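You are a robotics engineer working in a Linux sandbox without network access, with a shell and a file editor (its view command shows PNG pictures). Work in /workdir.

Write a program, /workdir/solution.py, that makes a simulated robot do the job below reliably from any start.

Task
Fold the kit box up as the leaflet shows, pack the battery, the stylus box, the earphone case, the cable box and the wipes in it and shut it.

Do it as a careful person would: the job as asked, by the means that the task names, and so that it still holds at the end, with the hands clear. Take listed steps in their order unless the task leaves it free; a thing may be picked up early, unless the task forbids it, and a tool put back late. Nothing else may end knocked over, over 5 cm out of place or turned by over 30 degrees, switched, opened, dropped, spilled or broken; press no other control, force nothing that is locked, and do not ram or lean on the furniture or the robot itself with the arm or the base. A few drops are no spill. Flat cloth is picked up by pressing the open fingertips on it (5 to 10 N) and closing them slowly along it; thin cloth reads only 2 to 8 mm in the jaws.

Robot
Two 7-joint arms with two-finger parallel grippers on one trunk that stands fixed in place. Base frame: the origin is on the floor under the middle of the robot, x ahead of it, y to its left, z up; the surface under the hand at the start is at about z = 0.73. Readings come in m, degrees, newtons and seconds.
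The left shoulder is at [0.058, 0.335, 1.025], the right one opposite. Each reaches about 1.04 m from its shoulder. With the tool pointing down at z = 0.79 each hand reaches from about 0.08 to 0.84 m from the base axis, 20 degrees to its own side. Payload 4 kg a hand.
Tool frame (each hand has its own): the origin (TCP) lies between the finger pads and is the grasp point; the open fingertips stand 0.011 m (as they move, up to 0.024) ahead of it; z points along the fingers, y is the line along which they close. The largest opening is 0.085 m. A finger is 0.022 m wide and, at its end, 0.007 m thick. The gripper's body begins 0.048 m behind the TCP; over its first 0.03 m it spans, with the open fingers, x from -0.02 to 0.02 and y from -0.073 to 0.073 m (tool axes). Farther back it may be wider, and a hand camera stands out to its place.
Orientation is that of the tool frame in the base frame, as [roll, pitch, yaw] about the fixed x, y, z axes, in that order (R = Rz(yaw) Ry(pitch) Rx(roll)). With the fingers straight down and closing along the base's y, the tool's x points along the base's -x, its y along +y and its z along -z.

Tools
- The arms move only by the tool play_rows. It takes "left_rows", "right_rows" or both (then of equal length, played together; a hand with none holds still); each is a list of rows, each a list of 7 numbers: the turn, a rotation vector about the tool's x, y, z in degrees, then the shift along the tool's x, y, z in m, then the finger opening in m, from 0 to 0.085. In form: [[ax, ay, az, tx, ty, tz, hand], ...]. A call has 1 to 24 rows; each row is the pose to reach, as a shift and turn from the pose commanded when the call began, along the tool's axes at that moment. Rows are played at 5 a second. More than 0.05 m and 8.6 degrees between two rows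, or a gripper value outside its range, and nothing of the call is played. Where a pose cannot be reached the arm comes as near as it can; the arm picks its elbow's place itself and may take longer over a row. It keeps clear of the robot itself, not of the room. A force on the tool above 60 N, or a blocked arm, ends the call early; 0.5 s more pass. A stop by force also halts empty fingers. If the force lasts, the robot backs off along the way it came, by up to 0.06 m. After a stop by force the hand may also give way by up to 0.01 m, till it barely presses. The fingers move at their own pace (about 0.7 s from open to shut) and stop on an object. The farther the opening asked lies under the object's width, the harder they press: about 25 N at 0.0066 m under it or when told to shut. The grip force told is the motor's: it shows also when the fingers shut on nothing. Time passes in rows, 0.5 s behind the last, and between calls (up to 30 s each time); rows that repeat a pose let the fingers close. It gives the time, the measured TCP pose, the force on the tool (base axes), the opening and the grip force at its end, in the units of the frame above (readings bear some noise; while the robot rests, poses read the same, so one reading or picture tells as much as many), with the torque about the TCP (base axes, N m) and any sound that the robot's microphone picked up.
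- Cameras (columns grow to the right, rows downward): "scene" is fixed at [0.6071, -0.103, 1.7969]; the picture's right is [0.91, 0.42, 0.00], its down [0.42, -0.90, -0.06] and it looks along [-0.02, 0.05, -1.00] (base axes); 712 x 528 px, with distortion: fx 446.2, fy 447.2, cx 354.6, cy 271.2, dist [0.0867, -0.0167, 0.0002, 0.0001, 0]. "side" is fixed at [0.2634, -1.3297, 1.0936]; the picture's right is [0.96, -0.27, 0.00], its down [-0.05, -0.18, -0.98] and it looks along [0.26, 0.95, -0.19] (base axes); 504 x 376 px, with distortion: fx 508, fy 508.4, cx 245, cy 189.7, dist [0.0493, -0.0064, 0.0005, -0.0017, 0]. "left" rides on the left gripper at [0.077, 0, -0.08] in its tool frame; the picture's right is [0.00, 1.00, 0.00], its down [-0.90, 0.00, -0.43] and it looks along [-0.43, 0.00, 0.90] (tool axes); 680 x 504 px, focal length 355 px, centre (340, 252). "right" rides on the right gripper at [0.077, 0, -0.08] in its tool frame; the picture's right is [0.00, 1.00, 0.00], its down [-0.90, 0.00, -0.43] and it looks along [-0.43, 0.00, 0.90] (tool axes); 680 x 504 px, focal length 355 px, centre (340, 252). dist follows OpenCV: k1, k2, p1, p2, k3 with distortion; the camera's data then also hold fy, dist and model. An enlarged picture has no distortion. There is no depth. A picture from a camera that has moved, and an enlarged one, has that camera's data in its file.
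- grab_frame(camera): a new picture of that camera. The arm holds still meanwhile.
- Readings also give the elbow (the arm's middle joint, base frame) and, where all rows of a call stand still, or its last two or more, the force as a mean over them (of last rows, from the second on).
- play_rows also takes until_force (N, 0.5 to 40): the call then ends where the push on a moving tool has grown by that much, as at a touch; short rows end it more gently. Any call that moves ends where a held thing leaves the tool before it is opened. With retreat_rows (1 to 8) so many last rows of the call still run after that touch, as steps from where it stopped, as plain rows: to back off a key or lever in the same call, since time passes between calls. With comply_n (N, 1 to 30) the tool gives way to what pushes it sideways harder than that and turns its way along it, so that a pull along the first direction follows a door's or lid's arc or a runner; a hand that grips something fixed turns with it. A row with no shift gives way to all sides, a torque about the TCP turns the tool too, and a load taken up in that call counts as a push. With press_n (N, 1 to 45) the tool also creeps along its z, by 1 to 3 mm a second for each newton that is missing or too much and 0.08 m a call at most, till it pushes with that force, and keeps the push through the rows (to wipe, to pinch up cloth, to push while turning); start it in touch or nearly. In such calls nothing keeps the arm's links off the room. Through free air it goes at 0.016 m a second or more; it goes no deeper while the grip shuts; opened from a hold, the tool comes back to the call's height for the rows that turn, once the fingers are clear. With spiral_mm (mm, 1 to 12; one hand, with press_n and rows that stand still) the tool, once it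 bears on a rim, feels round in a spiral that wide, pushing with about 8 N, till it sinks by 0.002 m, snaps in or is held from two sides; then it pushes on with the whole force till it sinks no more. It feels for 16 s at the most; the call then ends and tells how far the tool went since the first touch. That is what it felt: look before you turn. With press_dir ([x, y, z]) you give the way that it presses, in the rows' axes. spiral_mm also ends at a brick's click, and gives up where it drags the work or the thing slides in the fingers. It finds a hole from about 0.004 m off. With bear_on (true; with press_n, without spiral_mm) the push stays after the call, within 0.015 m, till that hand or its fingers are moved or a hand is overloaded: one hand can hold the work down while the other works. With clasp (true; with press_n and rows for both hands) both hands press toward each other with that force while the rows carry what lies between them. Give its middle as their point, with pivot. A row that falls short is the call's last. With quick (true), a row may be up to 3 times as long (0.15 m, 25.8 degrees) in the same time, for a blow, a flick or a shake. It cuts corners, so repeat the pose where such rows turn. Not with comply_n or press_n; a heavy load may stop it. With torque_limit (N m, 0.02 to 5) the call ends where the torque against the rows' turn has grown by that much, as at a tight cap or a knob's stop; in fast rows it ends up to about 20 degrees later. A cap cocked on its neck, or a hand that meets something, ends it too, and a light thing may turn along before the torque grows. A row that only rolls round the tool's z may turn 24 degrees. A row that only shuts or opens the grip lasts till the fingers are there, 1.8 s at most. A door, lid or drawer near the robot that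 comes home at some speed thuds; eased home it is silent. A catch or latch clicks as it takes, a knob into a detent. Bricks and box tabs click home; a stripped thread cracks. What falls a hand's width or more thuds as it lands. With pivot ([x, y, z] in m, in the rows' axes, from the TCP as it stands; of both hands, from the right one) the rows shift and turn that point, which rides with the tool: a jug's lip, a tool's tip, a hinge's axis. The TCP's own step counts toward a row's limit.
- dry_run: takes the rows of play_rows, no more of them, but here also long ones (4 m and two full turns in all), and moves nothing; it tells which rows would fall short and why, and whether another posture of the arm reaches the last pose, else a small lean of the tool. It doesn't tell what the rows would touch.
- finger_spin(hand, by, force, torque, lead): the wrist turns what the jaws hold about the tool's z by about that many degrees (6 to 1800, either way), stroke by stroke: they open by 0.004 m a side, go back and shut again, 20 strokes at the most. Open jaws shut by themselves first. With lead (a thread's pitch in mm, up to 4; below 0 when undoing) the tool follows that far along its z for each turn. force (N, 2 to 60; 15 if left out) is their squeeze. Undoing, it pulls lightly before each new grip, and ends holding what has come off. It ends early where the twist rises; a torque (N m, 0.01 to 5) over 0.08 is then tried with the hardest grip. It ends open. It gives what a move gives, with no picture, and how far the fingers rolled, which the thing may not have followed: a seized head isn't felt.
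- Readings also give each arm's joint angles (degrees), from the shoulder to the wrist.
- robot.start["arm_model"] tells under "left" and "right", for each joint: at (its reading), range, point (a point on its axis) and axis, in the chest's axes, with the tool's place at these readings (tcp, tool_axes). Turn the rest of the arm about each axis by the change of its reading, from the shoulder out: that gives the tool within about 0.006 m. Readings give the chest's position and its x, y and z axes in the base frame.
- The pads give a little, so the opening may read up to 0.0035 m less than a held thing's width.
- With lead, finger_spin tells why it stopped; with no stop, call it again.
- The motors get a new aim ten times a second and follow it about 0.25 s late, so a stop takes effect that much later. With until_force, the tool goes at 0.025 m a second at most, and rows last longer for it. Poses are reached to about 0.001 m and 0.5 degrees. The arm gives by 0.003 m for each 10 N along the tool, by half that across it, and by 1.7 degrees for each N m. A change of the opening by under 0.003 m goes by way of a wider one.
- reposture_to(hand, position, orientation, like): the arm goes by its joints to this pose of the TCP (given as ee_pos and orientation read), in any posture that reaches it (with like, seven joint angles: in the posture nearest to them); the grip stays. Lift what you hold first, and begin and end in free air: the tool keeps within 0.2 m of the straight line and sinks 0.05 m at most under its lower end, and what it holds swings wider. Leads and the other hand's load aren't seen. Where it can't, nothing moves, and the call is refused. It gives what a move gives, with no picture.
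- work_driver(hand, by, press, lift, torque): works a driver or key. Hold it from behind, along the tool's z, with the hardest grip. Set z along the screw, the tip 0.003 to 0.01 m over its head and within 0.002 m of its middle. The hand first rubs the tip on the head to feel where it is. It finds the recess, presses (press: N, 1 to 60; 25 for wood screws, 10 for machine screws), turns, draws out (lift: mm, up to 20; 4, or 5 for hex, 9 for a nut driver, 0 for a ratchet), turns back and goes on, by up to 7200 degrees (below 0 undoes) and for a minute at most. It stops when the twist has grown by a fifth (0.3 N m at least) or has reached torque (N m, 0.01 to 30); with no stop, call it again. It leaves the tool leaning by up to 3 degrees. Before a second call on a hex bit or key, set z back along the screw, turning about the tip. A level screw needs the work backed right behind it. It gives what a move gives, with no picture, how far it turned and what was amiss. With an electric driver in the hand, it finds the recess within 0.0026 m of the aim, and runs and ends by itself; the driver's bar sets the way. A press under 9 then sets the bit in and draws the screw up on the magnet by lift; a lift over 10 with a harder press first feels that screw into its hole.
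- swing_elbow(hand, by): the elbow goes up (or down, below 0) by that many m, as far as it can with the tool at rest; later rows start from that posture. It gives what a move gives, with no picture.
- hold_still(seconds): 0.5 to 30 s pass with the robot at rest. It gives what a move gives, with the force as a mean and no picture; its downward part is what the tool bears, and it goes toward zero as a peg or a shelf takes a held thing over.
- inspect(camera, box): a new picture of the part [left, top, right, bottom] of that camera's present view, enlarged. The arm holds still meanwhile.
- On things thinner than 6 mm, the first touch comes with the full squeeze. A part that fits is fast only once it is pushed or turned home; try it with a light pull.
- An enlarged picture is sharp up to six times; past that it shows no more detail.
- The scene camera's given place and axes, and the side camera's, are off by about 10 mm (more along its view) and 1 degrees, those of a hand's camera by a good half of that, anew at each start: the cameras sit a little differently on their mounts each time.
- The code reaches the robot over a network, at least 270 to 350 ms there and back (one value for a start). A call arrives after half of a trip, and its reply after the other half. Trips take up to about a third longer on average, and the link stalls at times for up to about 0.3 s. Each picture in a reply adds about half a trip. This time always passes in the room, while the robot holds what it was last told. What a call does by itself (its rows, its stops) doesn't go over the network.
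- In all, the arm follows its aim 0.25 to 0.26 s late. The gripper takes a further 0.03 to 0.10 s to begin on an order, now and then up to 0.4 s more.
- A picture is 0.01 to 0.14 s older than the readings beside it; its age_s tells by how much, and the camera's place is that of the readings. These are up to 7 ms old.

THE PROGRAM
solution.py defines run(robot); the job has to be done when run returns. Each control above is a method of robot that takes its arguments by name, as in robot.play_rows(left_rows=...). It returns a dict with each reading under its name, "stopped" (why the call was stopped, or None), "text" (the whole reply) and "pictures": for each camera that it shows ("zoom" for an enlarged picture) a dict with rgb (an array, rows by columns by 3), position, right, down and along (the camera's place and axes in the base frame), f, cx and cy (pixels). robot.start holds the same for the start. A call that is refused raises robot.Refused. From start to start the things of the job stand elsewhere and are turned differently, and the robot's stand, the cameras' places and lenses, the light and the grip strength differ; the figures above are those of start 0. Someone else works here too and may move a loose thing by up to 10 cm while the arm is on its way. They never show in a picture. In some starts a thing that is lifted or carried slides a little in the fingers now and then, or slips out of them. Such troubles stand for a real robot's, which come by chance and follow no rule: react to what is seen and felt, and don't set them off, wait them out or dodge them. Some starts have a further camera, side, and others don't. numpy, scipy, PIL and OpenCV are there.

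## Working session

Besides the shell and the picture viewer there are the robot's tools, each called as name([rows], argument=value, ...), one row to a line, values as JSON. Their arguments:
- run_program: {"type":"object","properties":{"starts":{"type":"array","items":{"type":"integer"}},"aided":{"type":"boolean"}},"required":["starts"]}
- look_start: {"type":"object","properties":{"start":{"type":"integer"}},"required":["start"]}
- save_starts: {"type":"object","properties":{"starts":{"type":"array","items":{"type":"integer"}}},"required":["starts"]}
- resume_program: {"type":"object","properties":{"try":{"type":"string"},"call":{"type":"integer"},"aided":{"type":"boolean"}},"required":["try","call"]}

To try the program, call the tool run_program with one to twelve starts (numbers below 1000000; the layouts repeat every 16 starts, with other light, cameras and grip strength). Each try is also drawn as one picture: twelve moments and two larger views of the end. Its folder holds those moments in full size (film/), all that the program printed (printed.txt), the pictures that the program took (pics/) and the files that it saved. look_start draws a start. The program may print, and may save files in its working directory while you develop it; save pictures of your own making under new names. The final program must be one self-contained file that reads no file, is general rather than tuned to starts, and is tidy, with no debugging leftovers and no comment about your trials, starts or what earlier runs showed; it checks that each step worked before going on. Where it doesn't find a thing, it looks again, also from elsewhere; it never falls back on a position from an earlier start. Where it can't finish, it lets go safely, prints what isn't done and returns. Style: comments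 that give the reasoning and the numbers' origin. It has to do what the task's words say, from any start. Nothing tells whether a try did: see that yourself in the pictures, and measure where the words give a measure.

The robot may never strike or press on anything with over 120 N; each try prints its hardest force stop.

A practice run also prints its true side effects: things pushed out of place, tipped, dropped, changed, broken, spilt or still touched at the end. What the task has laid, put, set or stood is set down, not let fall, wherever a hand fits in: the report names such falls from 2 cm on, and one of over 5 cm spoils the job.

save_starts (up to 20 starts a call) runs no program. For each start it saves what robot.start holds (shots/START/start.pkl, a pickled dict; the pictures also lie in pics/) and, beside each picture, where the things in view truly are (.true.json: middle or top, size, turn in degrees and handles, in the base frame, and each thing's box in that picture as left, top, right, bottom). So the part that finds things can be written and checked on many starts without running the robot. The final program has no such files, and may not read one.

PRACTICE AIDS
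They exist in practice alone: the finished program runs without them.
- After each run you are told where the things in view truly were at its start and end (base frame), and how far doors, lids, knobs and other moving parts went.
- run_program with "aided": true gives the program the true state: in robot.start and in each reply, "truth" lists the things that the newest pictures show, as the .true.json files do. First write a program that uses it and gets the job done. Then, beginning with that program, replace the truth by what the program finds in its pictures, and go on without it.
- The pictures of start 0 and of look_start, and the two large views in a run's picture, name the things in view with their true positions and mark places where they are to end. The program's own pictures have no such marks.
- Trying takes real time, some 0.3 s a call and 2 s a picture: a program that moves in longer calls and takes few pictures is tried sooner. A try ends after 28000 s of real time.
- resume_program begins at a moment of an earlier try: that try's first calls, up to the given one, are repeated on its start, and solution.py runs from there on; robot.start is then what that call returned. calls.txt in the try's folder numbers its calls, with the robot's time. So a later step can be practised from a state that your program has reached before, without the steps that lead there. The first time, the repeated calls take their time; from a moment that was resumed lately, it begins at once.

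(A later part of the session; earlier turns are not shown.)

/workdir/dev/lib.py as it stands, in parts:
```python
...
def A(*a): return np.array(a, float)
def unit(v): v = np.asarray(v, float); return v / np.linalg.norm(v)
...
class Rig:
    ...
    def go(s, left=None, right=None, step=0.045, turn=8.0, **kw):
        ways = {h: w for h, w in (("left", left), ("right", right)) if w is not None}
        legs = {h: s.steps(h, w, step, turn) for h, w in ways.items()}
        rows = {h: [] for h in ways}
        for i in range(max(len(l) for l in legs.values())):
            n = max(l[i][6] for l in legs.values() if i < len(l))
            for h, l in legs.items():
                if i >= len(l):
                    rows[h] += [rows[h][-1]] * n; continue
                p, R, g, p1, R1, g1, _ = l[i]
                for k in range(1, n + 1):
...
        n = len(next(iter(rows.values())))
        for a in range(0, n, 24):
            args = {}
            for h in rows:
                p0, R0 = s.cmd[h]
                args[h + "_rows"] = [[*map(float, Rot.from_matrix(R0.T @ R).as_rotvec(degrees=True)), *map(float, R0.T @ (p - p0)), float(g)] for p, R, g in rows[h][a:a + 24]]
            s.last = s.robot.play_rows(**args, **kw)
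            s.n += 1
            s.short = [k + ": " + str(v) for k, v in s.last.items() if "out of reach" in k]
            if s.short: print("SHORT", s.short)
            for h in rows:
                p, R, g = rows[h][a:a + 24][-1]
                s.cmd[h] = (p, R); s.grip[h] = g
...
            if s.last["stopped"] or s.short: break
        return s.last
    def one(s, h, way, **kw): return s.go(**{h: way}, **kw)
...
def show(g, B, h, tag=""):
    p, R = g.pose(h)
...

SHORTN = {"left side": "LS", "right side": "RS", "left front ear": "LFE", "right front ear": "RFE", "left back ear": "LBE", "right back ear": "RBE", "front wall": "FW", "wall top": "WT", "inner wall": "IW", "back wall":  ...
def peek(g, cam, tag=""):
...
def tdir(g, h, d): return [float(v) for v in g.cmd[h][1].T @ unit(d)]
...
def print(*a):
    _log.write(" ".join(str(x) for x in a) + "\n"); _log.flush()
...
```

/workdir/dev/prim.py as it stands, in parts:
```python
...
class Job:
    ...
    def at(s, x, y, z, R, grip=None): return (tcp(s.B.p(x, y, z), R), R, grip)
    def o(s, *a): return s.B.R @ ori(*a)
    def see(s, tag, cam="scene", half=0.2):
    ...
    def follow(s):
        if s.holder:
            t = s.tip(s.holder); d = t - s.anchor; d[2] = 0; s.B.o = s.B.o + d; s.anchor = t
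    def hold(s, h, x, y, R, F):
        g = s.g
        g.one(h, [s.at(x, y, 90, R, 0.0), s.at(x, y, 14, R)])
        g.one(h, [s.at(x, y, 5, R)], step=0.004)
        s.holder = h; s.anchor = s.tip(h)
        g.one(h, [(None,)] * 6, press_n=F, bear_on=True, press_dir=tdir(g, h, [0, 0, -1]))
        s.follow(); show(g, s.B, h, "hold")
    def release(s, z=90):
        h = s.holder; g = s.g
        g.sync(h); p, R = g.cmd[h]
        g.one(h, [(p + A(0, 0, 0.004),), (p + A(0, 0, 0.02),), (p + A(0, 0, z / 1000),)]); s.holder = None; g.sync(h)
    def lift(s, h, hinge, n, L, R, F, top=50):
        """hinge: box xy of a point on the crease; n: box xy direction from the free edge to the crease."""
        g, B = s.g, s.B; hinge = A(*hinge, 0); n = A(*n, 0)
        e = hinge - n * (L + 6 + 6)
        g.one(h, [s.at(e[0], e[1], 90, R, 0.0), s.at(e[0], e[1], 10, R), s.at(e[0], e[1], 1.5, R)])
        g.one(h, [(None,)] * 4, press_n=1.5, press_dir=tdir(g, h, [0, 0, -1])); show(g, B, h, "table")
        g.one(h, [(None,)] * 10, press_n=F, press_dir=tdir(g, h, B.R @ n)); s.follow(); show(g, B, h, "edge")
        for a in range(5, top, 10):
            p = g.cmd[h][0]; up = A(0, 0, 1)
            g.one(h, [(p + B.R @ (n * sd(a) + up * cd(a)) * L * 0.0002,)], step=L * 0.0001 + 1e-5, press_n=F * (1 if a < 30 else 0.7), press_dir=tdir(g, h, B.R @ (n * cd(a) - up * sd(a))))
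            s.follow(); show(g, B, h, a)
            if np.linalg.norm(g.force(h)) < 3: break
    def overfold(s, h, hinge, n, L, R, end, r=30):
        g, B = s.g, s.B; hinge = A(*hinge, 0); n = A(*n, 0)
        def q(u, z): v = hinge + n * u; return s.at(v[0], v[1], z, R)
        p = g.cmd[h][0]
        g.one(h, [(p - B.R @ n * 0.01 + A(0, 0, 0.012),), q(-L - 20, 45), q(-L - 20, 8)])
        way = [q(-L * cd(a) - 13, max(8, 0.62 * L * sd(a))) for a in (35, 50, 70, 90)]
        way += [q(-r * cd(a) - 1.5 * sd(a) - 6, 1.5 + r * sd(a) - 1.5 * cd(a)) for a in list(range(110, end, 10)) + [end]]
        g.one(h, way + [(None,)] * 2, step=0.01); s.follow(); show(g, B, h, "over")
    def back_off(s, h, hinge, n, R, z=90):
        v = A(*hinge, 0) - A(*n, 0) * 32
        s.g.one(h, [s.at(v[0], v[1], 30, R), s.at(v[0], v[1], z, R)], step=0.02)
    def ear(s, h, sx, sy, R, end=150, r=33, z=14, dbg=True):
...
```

```bash
cd /workdir
python3 - <<'EOF'
s=open('dev/prim.py').read()
s=s.replace('''    def o(s, *a)''','''    def out(s, h):
        u = s.g.cmd[h][0] - A(0.06, 0.335 if h == "left" else -0.335, 0); u[2] = 0; return unit(u)
    def o(s, *a)''')
s=s.replace('''press_n=F, bear_on=True, press_dir=tdir(g, h, [0, 0, -1]))''','''press_n=F * 0.93, bear_on=True, press_dir=tdir(g, h, A(0, 0, -1) - 0.4 * s.out(h)))''')
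s=s.replace('''        g.one(h, [(None,)] * 10, press_n=F, press_dir=tdir(g, h, B.R @ n)); s.follow()''','''        g.one(h, [(None,)] * 10, press_n=F, press_dir=tdir(g, h, B.R @ n + A(0, 0, min(0, 0.36 * (B.R @ n) @ s.out(h) - 0.05)))); s.follow()''')
s=s.replace('''        g.one(h, way + [(None,)] * 2, step=0.01); s.follow()''','''        g.one(h, way + [(None,)] * 4 + (way[4:-1][::-1] + way[5:] + [(None,)] * 4) * 2, step=0.012); s.follow()''')
s=s.replace('''"right lid wing": "RW"}''','')
s+='''
    def front(s, h, x=0):
        g = s.g; R = s.o(0)
        s.lift(h, (x, 76.5), (0, -1), 95, R, 9, top=50); s.see("lifted", "right")
        p = g.cmd[h][0]
        g.one(h, [(p + s.B.R @ A(0, 0.015, 0.012),), s.at(x, 200, 80, R), s.at(x, 200, 12, R)]); s.see("rest", "right")
        w = 0.034; d = 23
        def q(y, z, grip=w): return s.at(x, y + d, z + 1, R, grip)
        g.one(h, [q(180, 12), q(150, 25), q(120, 45), q(95, 58), q(82, 65)], step=0.015); show(g, s.B, h, "up"); s.see("up", "right")
        g.one(h, [q(66, 68), q(55, 62)], step=0.008); show(g, s.B, h, "over"); s.see("over", "right"); s.see("over", "scene", 0.15)
        g.one(h, [q(46, 54), q(41, 44)], step=0.008); show(g, s.B, h, "flat"); s.see("flat", "right"); s.see("flat", "scene", 0.15)
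        g.one(h, [q(40, 30), q(40, 15)], step=0.008); show(g, s.B, h, "down"); s.see("down", "right")
        r = g.one(h, [s.at(x, 80 - k / 2, 15, R, k / 1000) for k in (28, 22, 16, 10)] + [s.at(x, 73, 15, R, 0.0)] + [(None,)] * 3); show(g, s.B, h, "shut"); print(r["text"][-200:], r[h + "_gripper_width"], [k for k in r if "sound" in k]); s.see("shut", "right")
        g.one(h, [s.at(x, 73, 15, R, 0.03), s.at(x, 73, 120, R)]); s.see("free", "right"); s.see("free", "scene", 0.15)
'''
open('dev/prim.py','w').write(s)
s=open('dev/lib.py').read()
s=s.replace('"right lid wing": "RW"}','"right lid wing": "RW", "lid flap": "TF"}')
s=s.replace('''            s.n += 1
''','''            s.n += 1
            for k, v in s.last.items():
                if "sound" in k or "heard" in k: print("SOUND", k, v)
''')
open('dev/lib.py','w').write(s)
EOF
cat > dev/e4.py <<'EOF'
def run(robot):
    j = Job(robot); g = j.g
    RL = j.o(0, 15, 90); RR = j.o(90)
    g.go(left=[j.at(35, 10, 150, RL, 0.0)], right=[j.at(-175, -10, 150, RR, 0.0)])
    for sx in (-1, 1):
        j.hold("left", -sx * 35, 10, RL, 35)
        j.lift("right", (sx * 116.5, -5), (-sx, 0), 45, RR, 18)
        j.overfold("right", (sx * 116.5, -5), (-sx, 0), 45, RR, 155); j.see("over", "right")
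        j.back_off("right", (sx * 116.5, -5), (-sx, 0), RR); j.see("rest", "right")
        j.ear("right", sx, -1, RR, end=170, dbg=False); j.see("rest", "right")
        if sx < 0:
            j.release()
            g.go(left=[j.at(0, 130, 120, RL)], right=[j.at(-100, -130, 120, RR)])
            g.go(left=[j.at(-35, 60, 120, RL)], right=[j.at(175, -130, 120, RR)])
    j.release()
    RL = j.o(0); RR = j.o(90, 20, -90)
    g.go(left=[j.at(-120, 120, 120, RL)], right=[j.at(0, -45, 120, RR)])
    j.hold("right", 0, -45, RR, 30)
    for sx in (-1, 1):
        j.ear("left", sx, 1, RL, dbg=False); j.see("rest", "left")
    j.front("left")
EOF
cat dev/lib.py dev/prim.py dev/e4.py > solution.py
```

```text
(no output)
```

run_program(starts=[9], aided=true)

```text
start 9: the program ran to its end; ended at 141 s after 75 calls; force stops 2, the hardest at 60 N; side effects: kit box is still touched; picture: runs/013_start9/film.png
truly, at the start (base frame, m): kit box middle [0.531, -0.107, 0.731], turned 176.0 degrees; battery middle [0.468, 0.135, 0.739], turned -92.0 degrees; kit box inside top [0.531, -0.109, 0.733], turned 176.0 degrees; stylus box middle [0.417, 0.204, 0.738], turned -93.0 degrees; earphone case middle [0.603, 0.153, 0.739], turned -146.0 degrees; cable box middle [0.536, 0.283, 0.739], turned -73.0 degrees; wipes middle [0.727, 0.13, 0.738], turned 111.0 degrees; grey castor wheel middle [0.433, 0.308, 0.739], turned -90.0 degrees; castor body middle [0.574, 0.368, 0.757], turned -90.0 degrees; grey castor wheel middle [0.433, 0.392, 0.739], turned -90.0 degrees; kit box right side middle [0.392, -0.098, 0.731], turned to 0.0 degrees (shut 90.0, open 0.0); body rest middle [0.58, 0.368, 0.745], turned -90.0 degrees; kit box right front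 ear middle [0.399, 0.004, 0.731], turned to -0.0 degrees (shut 90.0, open 0.0); kit box front wall middle [0.538, -0.008, 0.731], turned to -0.0 degrees (shut 90.0, open 0.0); kit box right back ear middle [0.385, -0.196, 0.731], turned to 0.0 degrees (shut 90.0, open 0.0); kit box wall top middle [0.539, 0.018, 0.731], turned to -0.0 degrees (shut 90.0, open 0.0)
truly, at the end (base frame, m): kit box middle [0.532, -0.108, 0.731], turned 176.0 degrees; battery middle [0.468, 0.135, 0.739], turned -92.0 degrees; kit box inside top [0.532, -0.11, 0.733], turned 176.0 degrees; stylus box middle [0.417, 0.204, 0.738], turned -93.0 degrees; earphone case middle [0.603, 0.153, 0.739], turned -146.0 degrees; cable box middle [0.536, 0.283, 0.739], turned -73.0 degrees; wipes middle [0.727, 0.13, 0.738], turned 111.0 degrees; kit box back wall middle [0.526, -0.207, 0.731], turned to 0.2 degrees (shut 90.0, open 0.0); kit box lid middle [0.519, -0.301, 0.732], turned to -0.2 degrees (shut 90.0, open 0.0); kit box front wall middle [0.539, -0.009, 0.732], turned to 0.3 degrees (shut 90.0, open 0.0); kit box right back ear middle [0.387, -0.198, 0.732], turned to 0.1 degrees (shut 90.0, open 0.0); kit box left back ear middle [0.664, -0.216, 0.732], turned to 0.2 degrees (shut 90.0, open 0.0); kit box right side middle [0.393, -0.099, 0.732], turned to 1.0 degrees (shut 90.0, open 0.0); kit box left side middle [0.671, -0.117, 0.732], turned to 0.1 degrees (shut 90.0, open 0.0); kit box wall top middle [0.54, 0.017, 0.732], turned to -0.5 degrees (shut 90.0, open 0.0); kit box inner wall middle [0.542, 0.042, 0.732], turned to -0.3 degrees (shut 90.0, open 0.0)
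truly, parts that move: kit box right side turns from 90 (shut) to 0 (open) degrees: 0 at the start, 0 to 1.1 on the way, 1 at the end; kit box right front ear turns from 90 (shut) to 0 (open) degrees: -0 at the start, -0 to 0.1 on the way, 0.1 at the end; kit box front wall turns from 90 (shut) to 0 (open) degrees: -0 at the start, -0 to 12.7 on the way, 0.3 at the end; kit box right back ear turns from 90 (shut) to 0 (open) degrees: 0 at the start, 0 to 0.1 on the way, 0.1 at the end; kit box wall top turns from 90 (shut) to 0 (open) degrees: -0 at the start, -0.5 to 9.8 on the way, -0.5 at the end; kit box left side turns from 90 (shut) to 0 (open) degrees: 0 at the start, 0 to 0.1 on the way, 0.1 at the end; kit box back wall turns from 90 (shut) to 0 (open) degrees: -0 at the start, -0 to 0.2 on the way, 0.2 at the end; kit box left front ear turns from 90 (shut) to 0 (open) degrees: -0 at the start, -0 to 0.2 on the way, 0.2 at the end
```

```bash
/workdir/dev/last | sed -E 's/ [A-Z]+=-?0\b//g'
```

```text
runs/013_start9
hold l tip [34.8  9.6  3. ] F [-0.6  0.7 31.8] 
table r tip [-174.3   -4.9    0. ] F [-0.5  0.2  1.4] 
edge r tip [-165.    -5.    -0.1] F [-16.7   1.7   7.2] 
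5 r tip [-165.8   -6.3   -0.1] F [-0.5 -0.6 -0.9] stopped in row
over r tip [-95.8  -4.3  15.6] F [ 0.3 -0.6  0.2] 
    over RS=1 [([0.536, -0.108, 0.731], 177.0, 0)] 
    rest RS=1 [([0.536, -0.108, 0.731], 177.0, 0)] 
ear r tip [-98.9 -43.1  13.5] F [ 0.2  0.2 -0.5] 
    rest RS=1 [([0.536, -0.108, 0.731], 177.0, 0)] 
hold l tip [-34.7   8.6   2.8] F [-0.2  0.9 32.5] 
table r tip [173.4  -5.3   0. ] F [-1.2 -0.2  1.5] 
edge r tip [165.9  -6.5   0.1] F [17.6  0.9  4.8] 
5 r tip [166.1  -7.5   0. ] F [-0.2  0.1  0.7] stopped in row
over r tip [96.2 -4.4 14.3] F [ 0.3 -0.5  0.3] 
    over RS=1 [([0.532, -0.108, 0.731], 176.0, 0)] 
    rest RS=1 [([0.532, -0.108, 0.731], 176.0, 0)] 
ear r tip [ 99.7 -42.5  12.2] F [ 0.5 -0.6 -0.6] 
    rest RS=1 [([0.532, -0.108, 0.731], 176.0, 0)] 
hold r tip [  0.3 -44.3   5.9] F [-2.4  1.1 30.7] 
ear l tip [-88.6  52.4  14.4] F [0.5 0.4 0.2] 
    rest RS=1 [([0.532, -0.108, 0.731], 176.0, 0)] 
ear l tip [88.9 53.1 13.3] F [ 0.3 -0.7 -0.6] 
    rest RS=1 [([0.532, -0.108, 0.731], 176.0, 0)] 
table l tip [  0.9 183.7  -0.1] F [-1.2  0.5  2.8] 
edge l tip [  1.6 176.8  -0.1] F [-1.1  9.2  5.7] 
5 l tip [  1.3 174.9  15.3] F [0.6 7.6 0.9] 
15 l tip [  1.5 168.6  34.6] F [0.7 7.3 0.8] 
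25 l tip [  0.9 153.7  52.8] F [-0.3 -0.2  0. ] 
    lifted RS=1 [([0.532, -0.108, 0.731], 176.0, 0)] 
    rest RS=1 [([0.532, -0.108, 0.731], 176.0, 0)] 
up l tip [ -1.5 103.8  65.6] F [-0.7 -0.1  0.7] 
    up RS=1 [([0.532, -0.108, 0.731], 176.0, 0)] 
over l tip [ 0.2 77.3 62.9] F [ 0.  -0.3  0.1] 
    over RS=1 [([0.532, -0.108, 0.731], 176.0, 0)] 
    over RS=1 [([0.532, -0.108, 0.731], 176.0, 0)] 
flat l tip [ 0.3 64.  45.9] F [0.9 2.3 1.8] 
    flat RS=1 [([0.532, -0.108, 0.731], 176.0, 0)] 
    flat RS=1 [([0.532, -0.108, 0.731], 176.0, 0)] 
down l tip [-0.4 62.6 15.5] F [0.3 0.6 0. ] 
    down [([0.532, -0.108, 0.731], 176.0, 0)] 
shut l tip [-0.4 72.6 14.9] F [0.3 0.2 0.4] 
turn about the tool's z of: [240.0, -170.0]
chest position: [-0.0007, 0.0003, 1.0248]
chest axes: [[1.0, 0.0, 0.0006], [0.0, 1.0, -0.0002], [-0.0006, 0.0002, 1.0]]
stops so far: 2, the hardest at 60 N 0.0 []
    shut [([0.532, -0.108, 0.731], 176.0, 0)] 
    free RS=1 [([0.532, -0.108, 0.731], 176.0, 0)] 
    free RS=1 [([0.532, -0.108, 0.731], 176.0, 0)] 
```

```bash
cd /workdir; head -12 runs/013_start9/calls.txt; cat > dev/e5.py <<'EOF'
def run(robot):
    print(robot.start["text"])
EOF
cat dev/lib.py dev/prim.py dev/e5.py > solution.py
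```

```text
1 5.4 s play_rows
2 7.1 s play_rows
3 8.6 s play_rows
4 10.6 s play_rows
5 12.6 s play_rows
6 14.2 s play_rows
7 17.0 s play_rows
8 18.2 s play_rows
9 19.6 s play_rows
10 25.4 s play_rows
11 30.6 s play_rows
12 30.9 s grab_frame
```

resume_program(try="runs/013_start9", call=8)

```text
start 9: the program ran to its end; ended at 18 s after 0 calls; force stops 1, the hardest at 60 N; side effects: kit box is still touched; picture: runs/014_start9/film.png
truly, at the start (base frame, m): kit box middle [0.531, -0.107, 0.731], turned 176.0 degrees; battery middle [0.468, 0.135, 0.739], turned -92.0 degrees; kit box inside top [0.531, -0.109, 0.733], turned 176.0 degrees; stylus box middle [0.417, 0.204, 0.738], turned -93.0 degrees; earphone case middle [0.603, 0.153, 0.739], turned -146.0 degrees; cable box middle [0.536, 0.283, 0.739], turned -73.0 degrees; wipes middle [0.727, 0.13, 0.738], turned 111.0 degrees; grey castor wheel middle [0.433, 0.308, 0.739], turned -90.0 degrees; castor body middle [0.574, 0.368, 0.757], turned -90.0 degrees; grey castor wheel middle [0.433, 0.392, 0.739], turned -90.0 degrees; kit box right side middle [0.392, -0.098, 0.731], turned to 0.0 degrees (shut 90.0, open 0.0); body rest middle [0.58, 0.368, 0.745], turned -90.0 degrees; kit box right front ear middle [0.399, 0.004, 0.731], turned to -0.0 degrees (shut 90.0, open 0.0); kit box front wall middle [0.538, -0.008, 0.731], turned to -0.0 degrees (shut 90.0, open 0.0); kit box right back ear middle [0.385, -0.196, 0.731], turned to 0.0 degrees (shut 90.0, open 0.0); kit box wall top middle [0.539, 0.018, 0.731], turned to -0.0 degrees (shut 90.0, open 0.0)
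truly, at the end (base frame, m): kit box middle [0.536, -0.108, 0.731], turned 177.0 degrees; battery middle [0.468, 0.135, 0.739], turned -92.0 degrees; kit box inside top [0.536, -0.109, 0.733], turned 177.0 degrees; stylus box middle [0.417, 0.204, 0.738], turned -93.0 degrees; earphone case middle [0.603, 0.153, 0.739], turned -146.0 degrees; cable box middle [0.536, 0.283, 0.739], turned -73.0 degrees; wipes middle [0.727, 0.13, 0.738], turned 111.0 degrees; kit box right side middle [0.397, -0.1, 0.732], turned to 1.1 degrees (shut 90.0, open 0.0); kit box front wall middle [0.542, -0.008, 0.732], turned to 0.1 degrees (shut 90.0, open 0.0); kit box right back ear middle [0.392, -0.198, 0.732], turned to 0.1 degrees (shut 90.0, open 0.0); kit box right front ear middle [0.403, 0.002, 0.732], turned to 0.1 degrees (shut 90.0, open 0.0); kit box left side middle [0.675, -0.115, 0.732], turned to 0.1 degrees (shut 90.0, open 0.0); kit box wall top middle [0.543, 0.017, 0.732], turned to -0.0 degrees (shut 90.0, open 0.0); kit box back wall middle [0.531, -0.207, 0.731], turned to 0.0 degrees (shut 90.0, open 0.0); kit box inner wall middle [0.545, 0.043, 0.732], turned to -0.0 degrees (shut 90.0, open 0.0); kit box left front ear middle [0.681, -0.014, 0.732], turned to 0.2 degrees (shut 90.0, open 0.0)
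truly, parts that move: kit box right side turns from 90 (shut) to 0 (open) degrees: 0 at the start, 0 to 1.1 on the way, 1.1 at the end; kit box right front ear turns from 90 (shut) to 0 (open) degrees: -0 at the start, -0 to 0.1 on the way, 0.1 at the end; kit box front wall turns from 90 (shut) to 0 (open) degrees: -0 at the start, -0 to 0.1 on the way, 0.1 at the end; kit box right back ear turns from 90 (shut) to 0 (open) degrees: 0 at the start, 0 to 0.1 on the way, 0.1 at the end; kit box wall top turns from 90 (shut) to 0 (open) degrees: -0 at the start, -0 to -0 on the way, -0 at the end; kit box left side turns from 90 (shut) to 0 (open) degrees: 0 at the start, 0 to 0.1 on the way, 0.1 at the end; kit box back wall turns from 90 (shut) to 0 (open) degrees: -0 at the start, -0 to -0 on the way, 0 at the end; kit box left front ear turns from 90 (shut) to 0 (open) degrees: -0 at the start, -0 to 0.2 on the way, 0.2 at the end
```

```bash
/workdir/dev/last | grep -v -e chest -e elbow -e allow
```

```text
runs/014_start9
time: 18.2
left_ee_pos: [0.568, -0.0917, 0.7567]
left_orientation: [163.3, -1.4, -3.7]
left_ft_force: [-0.2, 2.4, 3.8]
left_wrist_torque: [0.01, 0.04, -0.02]
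left_gripper_width: 0.0002
left_finger_force: 20.2
left_joint angles: [26.8, 59.3, -13.3, 69.2, -3.6, 42.8, -26.3]
right_ee_pos: [0.3676, -0.1003, 0.7539]
right_orientation: [-178.6, 0.4, 86.4]
right_ft_force: [-0.2, 0.4, -0.3]
right_wrist_torque: [0.0, -0.02, 0.01]
right_gripper_width: 0.0
right_finger_force: 18.1
right_joint angles: [33.0, 39.3, -4.2, 117.2, 4.8, 25.0, 45.7]
stops so far: 1, the hardest at 60 N
stopped in row 2 (left hand): the force on the tool passed its limit at 60 N (the readings are from after the stop); the commanded pose is now the measured one
```

```bash
cd /workdir; echo ------; cat dev/lib.py; echo ------; cat dev/prim.py; echo ------; cat dev/e4.py; ls runs | tail -5
```

```text
------
import json, math, time
import numpy as np
import cv2
from scipy.spatial.transform import Rotation as Rot, Slerp

np.set_printoptions(suppress=True, linewidth=200)
TABLE = 0.73
HANDS = ("left", "right")
def A(*a): return np.array(a, float)
def unit(v): v = np.asarray(v, float); return v / np.linalg.norm(v)
def rot(axis, deg): return Rot.from_rotvec(unit(axis) * math.radians(deg)).as_matrix()
def frame(z, x):
    z = unit(z); x = unit(np.asarray(x, float) - np.dot(x, z) * z)
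    return np.column_stack([x, np.cross(z, x), z])
def turn_between(R0, R1): return math.degrees(Rot.from_matrix(R0.T @ R1).magnitude())

DOWN = np.diag([1.0, -1.0, -1.0])
def ori(heading, lean=0.0, toward=0.0):
    """Tool pointing down, camera side toward `heading`; the wrist then leans by `lean` to the azimuth `toward`."""
    t = math.radians(toward)
    return rot([-math.sin(t), math.cos(t), 0], lean) @ rot([0, 0, 1], heading) @ DOWN
def split(h, R):
    up = -R[:, 2]; ax = np.cross([0, 0, 1], up); n = np.linalg.norm(ax)
    tilt = ax / n * math.atan2(n, up[2]) if n > 1e-9 else np.zeros(3)
    Z = Rot.from_rotvec(-tilt).as_matrix() @ R
    psi = math.degrees(math.atan2(Z[1, 0], Z[0, 0]))
    lo = 130 if h == "left" else -130
    return tilt, lo + (psi - lo) % 360
def join(tilt, psi): return Rot.from_rotvec(tilt).as_matrix() @ rot([0, 0, 1], psi) @ DOWN
def blend(h, R0, R1, t):
    a, b = split(h, R0), split(h, R1)
    return join(a[0] + (b[0] - a[0]) * t, a[1] + (b[1] - a[1]) * t)
def sweep(h, R0, R1):
    return 12 * max(turn_between(blend(h, R0, R1, k / 12), blend(h, R0, R1, (k + 1) / 12)) for k in range(12))

class Rig:
    def __init__(s, robot):
        s.robot = robot
        s.last = robot.start
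        s.cmd = {}
        s.grip = {}
        s.n = 0
        for h in HANDS:
            s.sync(h); s.grip[h] = float(np.clip(s.last[h + "_gripper_width"], 0, 0.085))
    def pose(s, h):
        return np.array(s.last[h + "_ee_pos"], float), Rot.from_euler("xyz", s.last[h + "_orientation"], degrees=True).as_matrix()
    def force(s, h): return np.array(s.last[h + "_ft_force"], float)
    def sync(s, h): s.cmd[h] = s.pose(h)
    def steps(s, h, way, step, turn):
        p, R = s.cmd[h]; g = s.grip[h]; out = []
        for w in way:
            p1 = p if w[0] is None else np.asarray(w[0], float)
            R1 = R if len(w) < 2 or w[1] is None else w[1]
            g1 = g if len(w) < 3 or w[2] is None else w[2]
            out.append((p, R, g, p1, R1, g1, max(1, math.ceil(np.linalg.norm(p1 - p) / step - 1e-6), math.ceil(sweep(h, R, R1) / turn - 1e-6))))
            p, R, g = p1, R1, g1
        return out
    def go(s, left=None, right=None, step=0.045, turn=8.0, **kw):
        ways = {h: w for h, w in (("left", left), ("right", right)) if w is not None}
        legs = {h: s.steps(h, w, step, turn) for h, w in ways.items()}
        rows = {h: [] for h in ways}
        for i in range(max(len(l) for l in legs.values())):
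            n = max(l[i][6] for l in legs.values() if i < len(l))
            for h, l in legs.items():
                if i >= len(l):
                    rows[h] += [rows[h][-1]] * n; continue
                p, R, g, p1, R1, g1, _ = l[i]
                for k in range(1, n + 1):
                    rows[h].append((p + (p1 - p) * k / n, blend(h, R, R1, k / n), g1))
        n = len(next(iter(rows.values())))
        for a in range(0, n, 24):
            args = {}
            for h in rows:
                p0, R0 = s.cmd[h]
                args[h + "_rows"] = [[*map(float, Rot.from_matrix(R0.T @ R).as_rotvec(degrees=True)), *map(float, R0.T @ (p - p0)), float(g)] for p, R, g in rows[h][a:a + 24]]
            s.last = s.robot.play_rows(**args, **kw)
            s.n += 1
            for k, v in s.last.items():
                if "sound" in k or "heard" in k: print("SOUND", k, v)
            s.short = [k + ": " + str(v) for k, v in s.last.items() if "out of reach" in k]
            if s.short: print("SHORT", s.short)
            for h in rows:
                p, R, g = rows[h][a:a + 24][-1]
                s.cmd[h] = (p, R); s.grip[h] = g
                if s.last["stopped"] or s.short or "press_n" in kw or "comply_n" in kw: s.sync(h)
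            if s.last["stopped"] or s.short: break
        return s.last
    def one(s, h, way, **kw): return s.go(**{h: way}, **kw)
    def look(s, cam):
        r = s.robot.grab_frame(camera=cam); s.lastpic = r
        return r["pictures"][cam]
    def zoom(s, cam, box):
        r = s.robot.inspect(camera=cam, box=[int(round(b)) for b in box]); s.lastpic = r
        return r["pictures"]["zoom"]

def angles(r):
    return {t["name"][8:]: t["now"] for t in r.get("truth", []) if "now" in t and t["name"].startswith("kit box")}
class Box:
    """Box frame from the truth: mm, origin on the table under the floor's middle."""
    def __init__(s, r):
        t = [t for t in r["truth"] if t["name"] == "kit box"][0]
        s.o = A(t["centre"][0], t["centre"][1], TABLE); s.R = rot([0, 0, 1], t["yaw"] - 180)
    def p(s, x, y, z): return s.o + s.R @ A(x, y, z) / 1000
    def inv(s, p): return s.R.T @ (p - s.o) * 1000
    def f(s, z, x): return s.R @ frame(z, x)
def tcp(tip, R, ahead=0.024): return tip - R[:, 2] * ahead
def show(g, B, h, tag=""):
    p, R = g.pose(h)
    print(tag, h[0], "tip", np.round(B.inv(p + R[:, 2] * 0.024), 1), "F", np.round(B.R.T @ g.force(h), 1), (g.last["stopped"] or "")[:14])

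SHORTN = {"left side": "LS", "right side": "RS", "left front ear": "LFE", "right front ear": "RFE", "left back ear": "LBE", "right back ear": "RBE", "front wall": "FW", "wall top": "WT", "inner wall": "IW", "back wall": "BW", "lid": "LID", "left lid wing": "LW", "right lid wing": "RW", "lid flap": "TF"}
def peek(g, cam, tag=""):
    g.look(cam); a = angles(g.lastpic)
    b = [t for t in g.lastpic.get("truth", []) if t["name"] == "kit box"]
    print("   ", tag, "#%d" % g.n, " ".join("%s=%.0f" % (SHORTN.get(k, k), v) for k, v in sorted(a.items())), [(t["centre"], t["yaw"], t["tilt"]) for t in b])

def tdir(g, h, d): return [float(v) for v in g.cmd[h][1].T @ unit(d)]
_log = open("log.txt", "w")
def print(*a):
    _log.write(" ".join(str(x) for x in a) + "\n"); _log.flush()
def zoom_at(g, cam, p, half):
    c = g.look(cam) if cam in HANDS else g.robot.start["pictures"][cam]
    d = p - c["position"]; z = d @ c["along"]
    u, v = c["f"] * (d @ c["right"]) / z + c["cx"], c["f"] * (d @ c["down"]) / z + c["cy"]
    w = half / z * c["f"]; H, W = c["rgb"].shape[:2]
    return g.zoom(cam, [max(0, u - w), max(0, v - w * .74), min(W, u + w), min(H, v + w * .74)])
------
def sd(a): return math.sin(math.radians(a))
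def cd(a): return math.cos(math.radians(a))
def truth_pose(B, r):
    t = [t for t in r.get("truth", []) if t["name"] == "kit box"]
    if not t: return
    t = t[0]; yaw = t["yaw"] - 180
    ax = [np.array(k["axis"]) for k in r["truth"] if k["name"] in ("kit box front wall", "kit box wall top", "kit box inner wall", "kit box back wall", "kit box lid")]
    if ax:
        a = ax[0] * np.sign(ax[0] @ rot([0, 0, 1], yaw)[:, 0]); yaw = (math.degrees(math.atan2(a[1], a[0])) + ((yaw + 180) % 360 - 180)) / 2
    B.o = A(t["centre"][0], t["centre"][1], TABLE); B.R = rot([0, 0, 1], yaw)
class Job:
    def __init__(s, robot):
        s.g = Rig(robot); s.B = Box(robot.start); truth_pose(s.B, robot.start); s.holder = None
    def tip(s, h):
        p, R = s.g.pose(h); return p + R[:, 2] * 0.024
    def at(s, x, y, z, R, grip=None): return (tcp(s.B.p(x, y, z), R), R, grip)
    def out(s, h):
        u = s.g.cmd[h][0] - A(0.06, 0.335 if h == "left" else -0.335, 0); u[2] = 0; return unit(u)
    def o(s, *a): return s.B.R @ ori(*a)
    def see(s, tag, cam="scene", half=0.2):
        g = s.g
        if cam in HANDS: g.look(cam)
        else:
            if cam not in s.g.robot.start["pictures"]: return
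            zoom_at(g, cam, s.B.p(0, -20, 30), half)
        r = g.lastpic; truth_pose(s.B, r)
        if s.holder: s.anchor = s.tip(s.holder)
        print("   ", tag, " ".join("%s=%.0f" % (SHORTN.get(k, k), v) for k, v in sorted(angles(r).items())), [(t["centre"], t["yaw"], t["tilt"]) for t in r["truth"] if t["name"] == "kit box"], "t=%.0f" % r["time"] if "time" in r else "")
    def follow(s):
        if s.holder:
            t = s.tip(s.holder); d = t - s.anchor; d[2] = 0; s.B.o = s.B.o + d; s.anchor = t
    def hold(s, h, x, y, R, F):
        g = s.g
        g.one(h, [s.at(x, y, 90, R, 0.0), s.at(x, y, 14, R)])
        g.one(h, [s.at(x, y, 5, R)], step=0.004)
        s.holder = h; s.anchor = s.tip(h)
        g.one(h, [(None,)] * 6, press_n=F * 0.93, bear_on=True, press_dir=tdir(g, h, A(0, 0, -1) - 0.4 * s.out(h)))
        s.follow(); show(g, s.B, h, "hold")
    def release(s, z=90):
        h = s.holder; g = s.g
        g.sync(h); p, R = g.cmd[h]
        g.one(h, [(p + A(0, 0, 0.004),), (p + A(0, 0, 0.02),), (p + A(0, 0, z / 1000),)]); s.holder = None; g.sync(h)
    def lift(s, h, hinge, n, L, R, F, top=50):
        """hinge: box xy of a point on the crease; n: box xy direction from the free edge to the crease."""
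        g, B = s.g, s.B; hinge = A(*hinge, 0); n = A(*n, 0)
        e = hinge - n * (L + 6 + 6)
        g.one(h, [s.at(e[0], e[1], 90, R, 0.0), s.at(e[0], e[1], 10, R), s.at(e[0], e[1], 1.5, R)])
        g.one(h, [(None,)] * 4, press_n=1.5, press_dir=tdir(g, h, [0, 0, -1])); show(g, B, h, "table")
        g.one(h, [(None,)] * 10, press_n=F, press_dir=tdir(g, h, B.R @ n + A(0, 0, min(0, 0.36 * (B.R @ n) @ s.out(h) - 0.05)))); s.follow(); show(g, B, h, "edge")
        for a in range(5, top, 10):
            p = g.cmd[h][0]; up = A(0, 0, 1)
            g.one(h, [(p + B.R @ (n * sd(a) + up * cd(a)) * L * 0.0002,)], step=L * 0.0001 + 1e-5, press_n=F * (1 if a < 30 else 0.7), press_dir=tdir(g, h, B.R @ (n * cd(a) - up * sd(a))))
            s.follow(); show(g, B, h, a)
            if np.linalg.norm(g.force(h)) < 3: break
    def overfold(s, h, hinge, n, L, R, end, r=30):
        g, B = s.g, s.B; hinge = A(*hinge, 0); n = A(*n, 0)
        def q(u, z): v = hinge + n * u; return s.at(v[0], v[1], z, R)
        p = g.cmd[h][0]
        g.one(h, [(p - B.R @ n * 0.01 + A(0, 0, 0.012),), q(-L - 20, 45), q(-L - 20, 8)])
        way = [q(-L * cd(a) - 13, max(8, 0.62 * L * sd(a))) for a in (35, 50, 70, 90)]
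        way += [q(-r * cd(a) - 1.5 * sd(a) - 6, 1.5 + r * sd(a) - 1.5 * cd(a)) for a in list(range(110, end, 10)) + [end]]
        g.one(h, way + [(None,)] * 4 + (way[4:-1][::-1] + way[5:] + [(None,)] * 4) * 2, step=0.012); s.follow(); show(g, B, h, "over")
    def back_off(s, h, hinge, n, R, z=90):
        v = A(*hinge, 0) - A(*n, 0) * 32
        s.g.one(h, [s.at(v[0], v[1], 30, R), s.at(v[0], v[1], z, R)], step=0.02)
    def ear(s, h, sx, sy, R, end=150, r=33, z=14, dbg=True):
        def q(e, z, gap=0):
            d = A(-sx * sd(e), sy * cd(e)); n = A(sx * cd(e), sy * sd(e))
            v = A(sx * 120, sy * 73) + r * d + n * (1.5 + 11.5 * (abs(n[0]) + abs(n[1])) + gap)
            return s.at(v[0], v[1], z, R)
        s.g.one(h, [q(0, 90, 18), q(0, z, 18)])
        s.g.one(h, [q(e, z) for e in list(range(0, end, 15)) + [end]] + [(None,)], step=0.02); show(s.g, s.B, h, "ear")
        if dbg: s.see("ear")
        s.g.one(h, [q(e, z) for e in range(end - 20, 59, -20)] + [q(60, 90)], step=0.03)

    def front(s, h, x=0):
        g = s.g; R = s.o(0)
        s.lift(h, (x, 76.5), (0, -1), 95, R, 9, top=50); s.see("lifted", "right")
        p = g.cmd[h][0]
        g.one(h, [(p + s.B.R @ A(0, 0.015, 0.012),), s.at(x, 200, 80, R), s.at(x, 200, 12, R)]); s.see("rest", "right")
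        w = 0.034; d = 23
        def q(y, z, grip=w): return s.at(x, y + d, z + 1, R, grip)
        g.one(h, [q(180, 12), q(150, 25), q(120, 45), q(95, 58), q(82, 65)], step=0.015); show(g, s.B, h, "up"); s.see("up", "right")
        g.one(h, [q(66, 68), q(55, 62)], step=0.008); show(g, s.B, h, "over"); s.see("over", "right"); s.see("over", "scene", 0.15)
        g.one(h, [q(46, 54), q(41, 44)], step=0.008); show(g, s.B, h, "flat"); s.see("flat", "right"); s.see("flat", "scene", 0.15)
        g.one(h, [q(40, 30), q(40, 15)], step=0.008); show(g, s.B, h, "down"); s.see("down", "right")
        r = g.one(h, [s.at(x, 80 - k / 2, 15, R, k / 1000) for k in (28, 22, 16, 10)] + [s.at(x, 73, 15, R, 0.0)] + [(None,)] * 3); show(g, s.B, h, "shut"); print(r["text"][-200:], r[h + "_gripper_width"], [k for k in r if "sound" in k]); s.see("shut", "right")
        g.one(h, [s.at(x, 73, 15, R, 0.03), s.at(x, 73, 120, R)]); s.see("free", "right"); s.see("free", "scene", 0.15)
------
def run(robot):
    j = Job(robot); g = j.g
    RL = j.o(0, 15, 90); RR = j.o(90)
    g.go(left=[j.at(35, 10, 150, RL, 0.0)], right=[j.at(-175, -10, 150, RR, 0.0)])
    for sx in (-1, 1):
        j.hold("left", -sx * 35, 10, RL, 35)
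        j.lift("right", (sx * 116.5, -5), (-sx, 0), 45, RR, 18)
        j.overfold("right", (sx * 116.5, -5), (-sx, 0), 45, RR, 155); j.see("over", "right")
        j.back_off("right", (sx * 116.5, -5), (-sx, 0), RR); j.see("rest", "right")
        j.ear("right", sx, -1, RR, end=170, dbg=False); j.see("rest", "right")
        if sx < 0:
            j.release()
            g.go(left=[j.at(0, 130, 120, RL)], right=[j.at(-100, -130, 120, RR)])
            g.go(left=[j.at(-35, 60, 120, RL)], right=[j.at(175, -130, 120, RR)])
    j.release()
    RL = j.o(0); RR = j.o(90, 20, -90)
    g.go(left=[j.at(-120, 120, 120, RL)], right=[j.at(0, -45, 120, RR)])
    j.hold("right", 0, -45, RR, 30)
    for sx in (-1, 1):
        j.ear("left", sx, 1, RL, dbg=False); j.see("rest", "left")
    j.front("left")
010_start14
011_start9
012_start9
013_start9
014_start9
```

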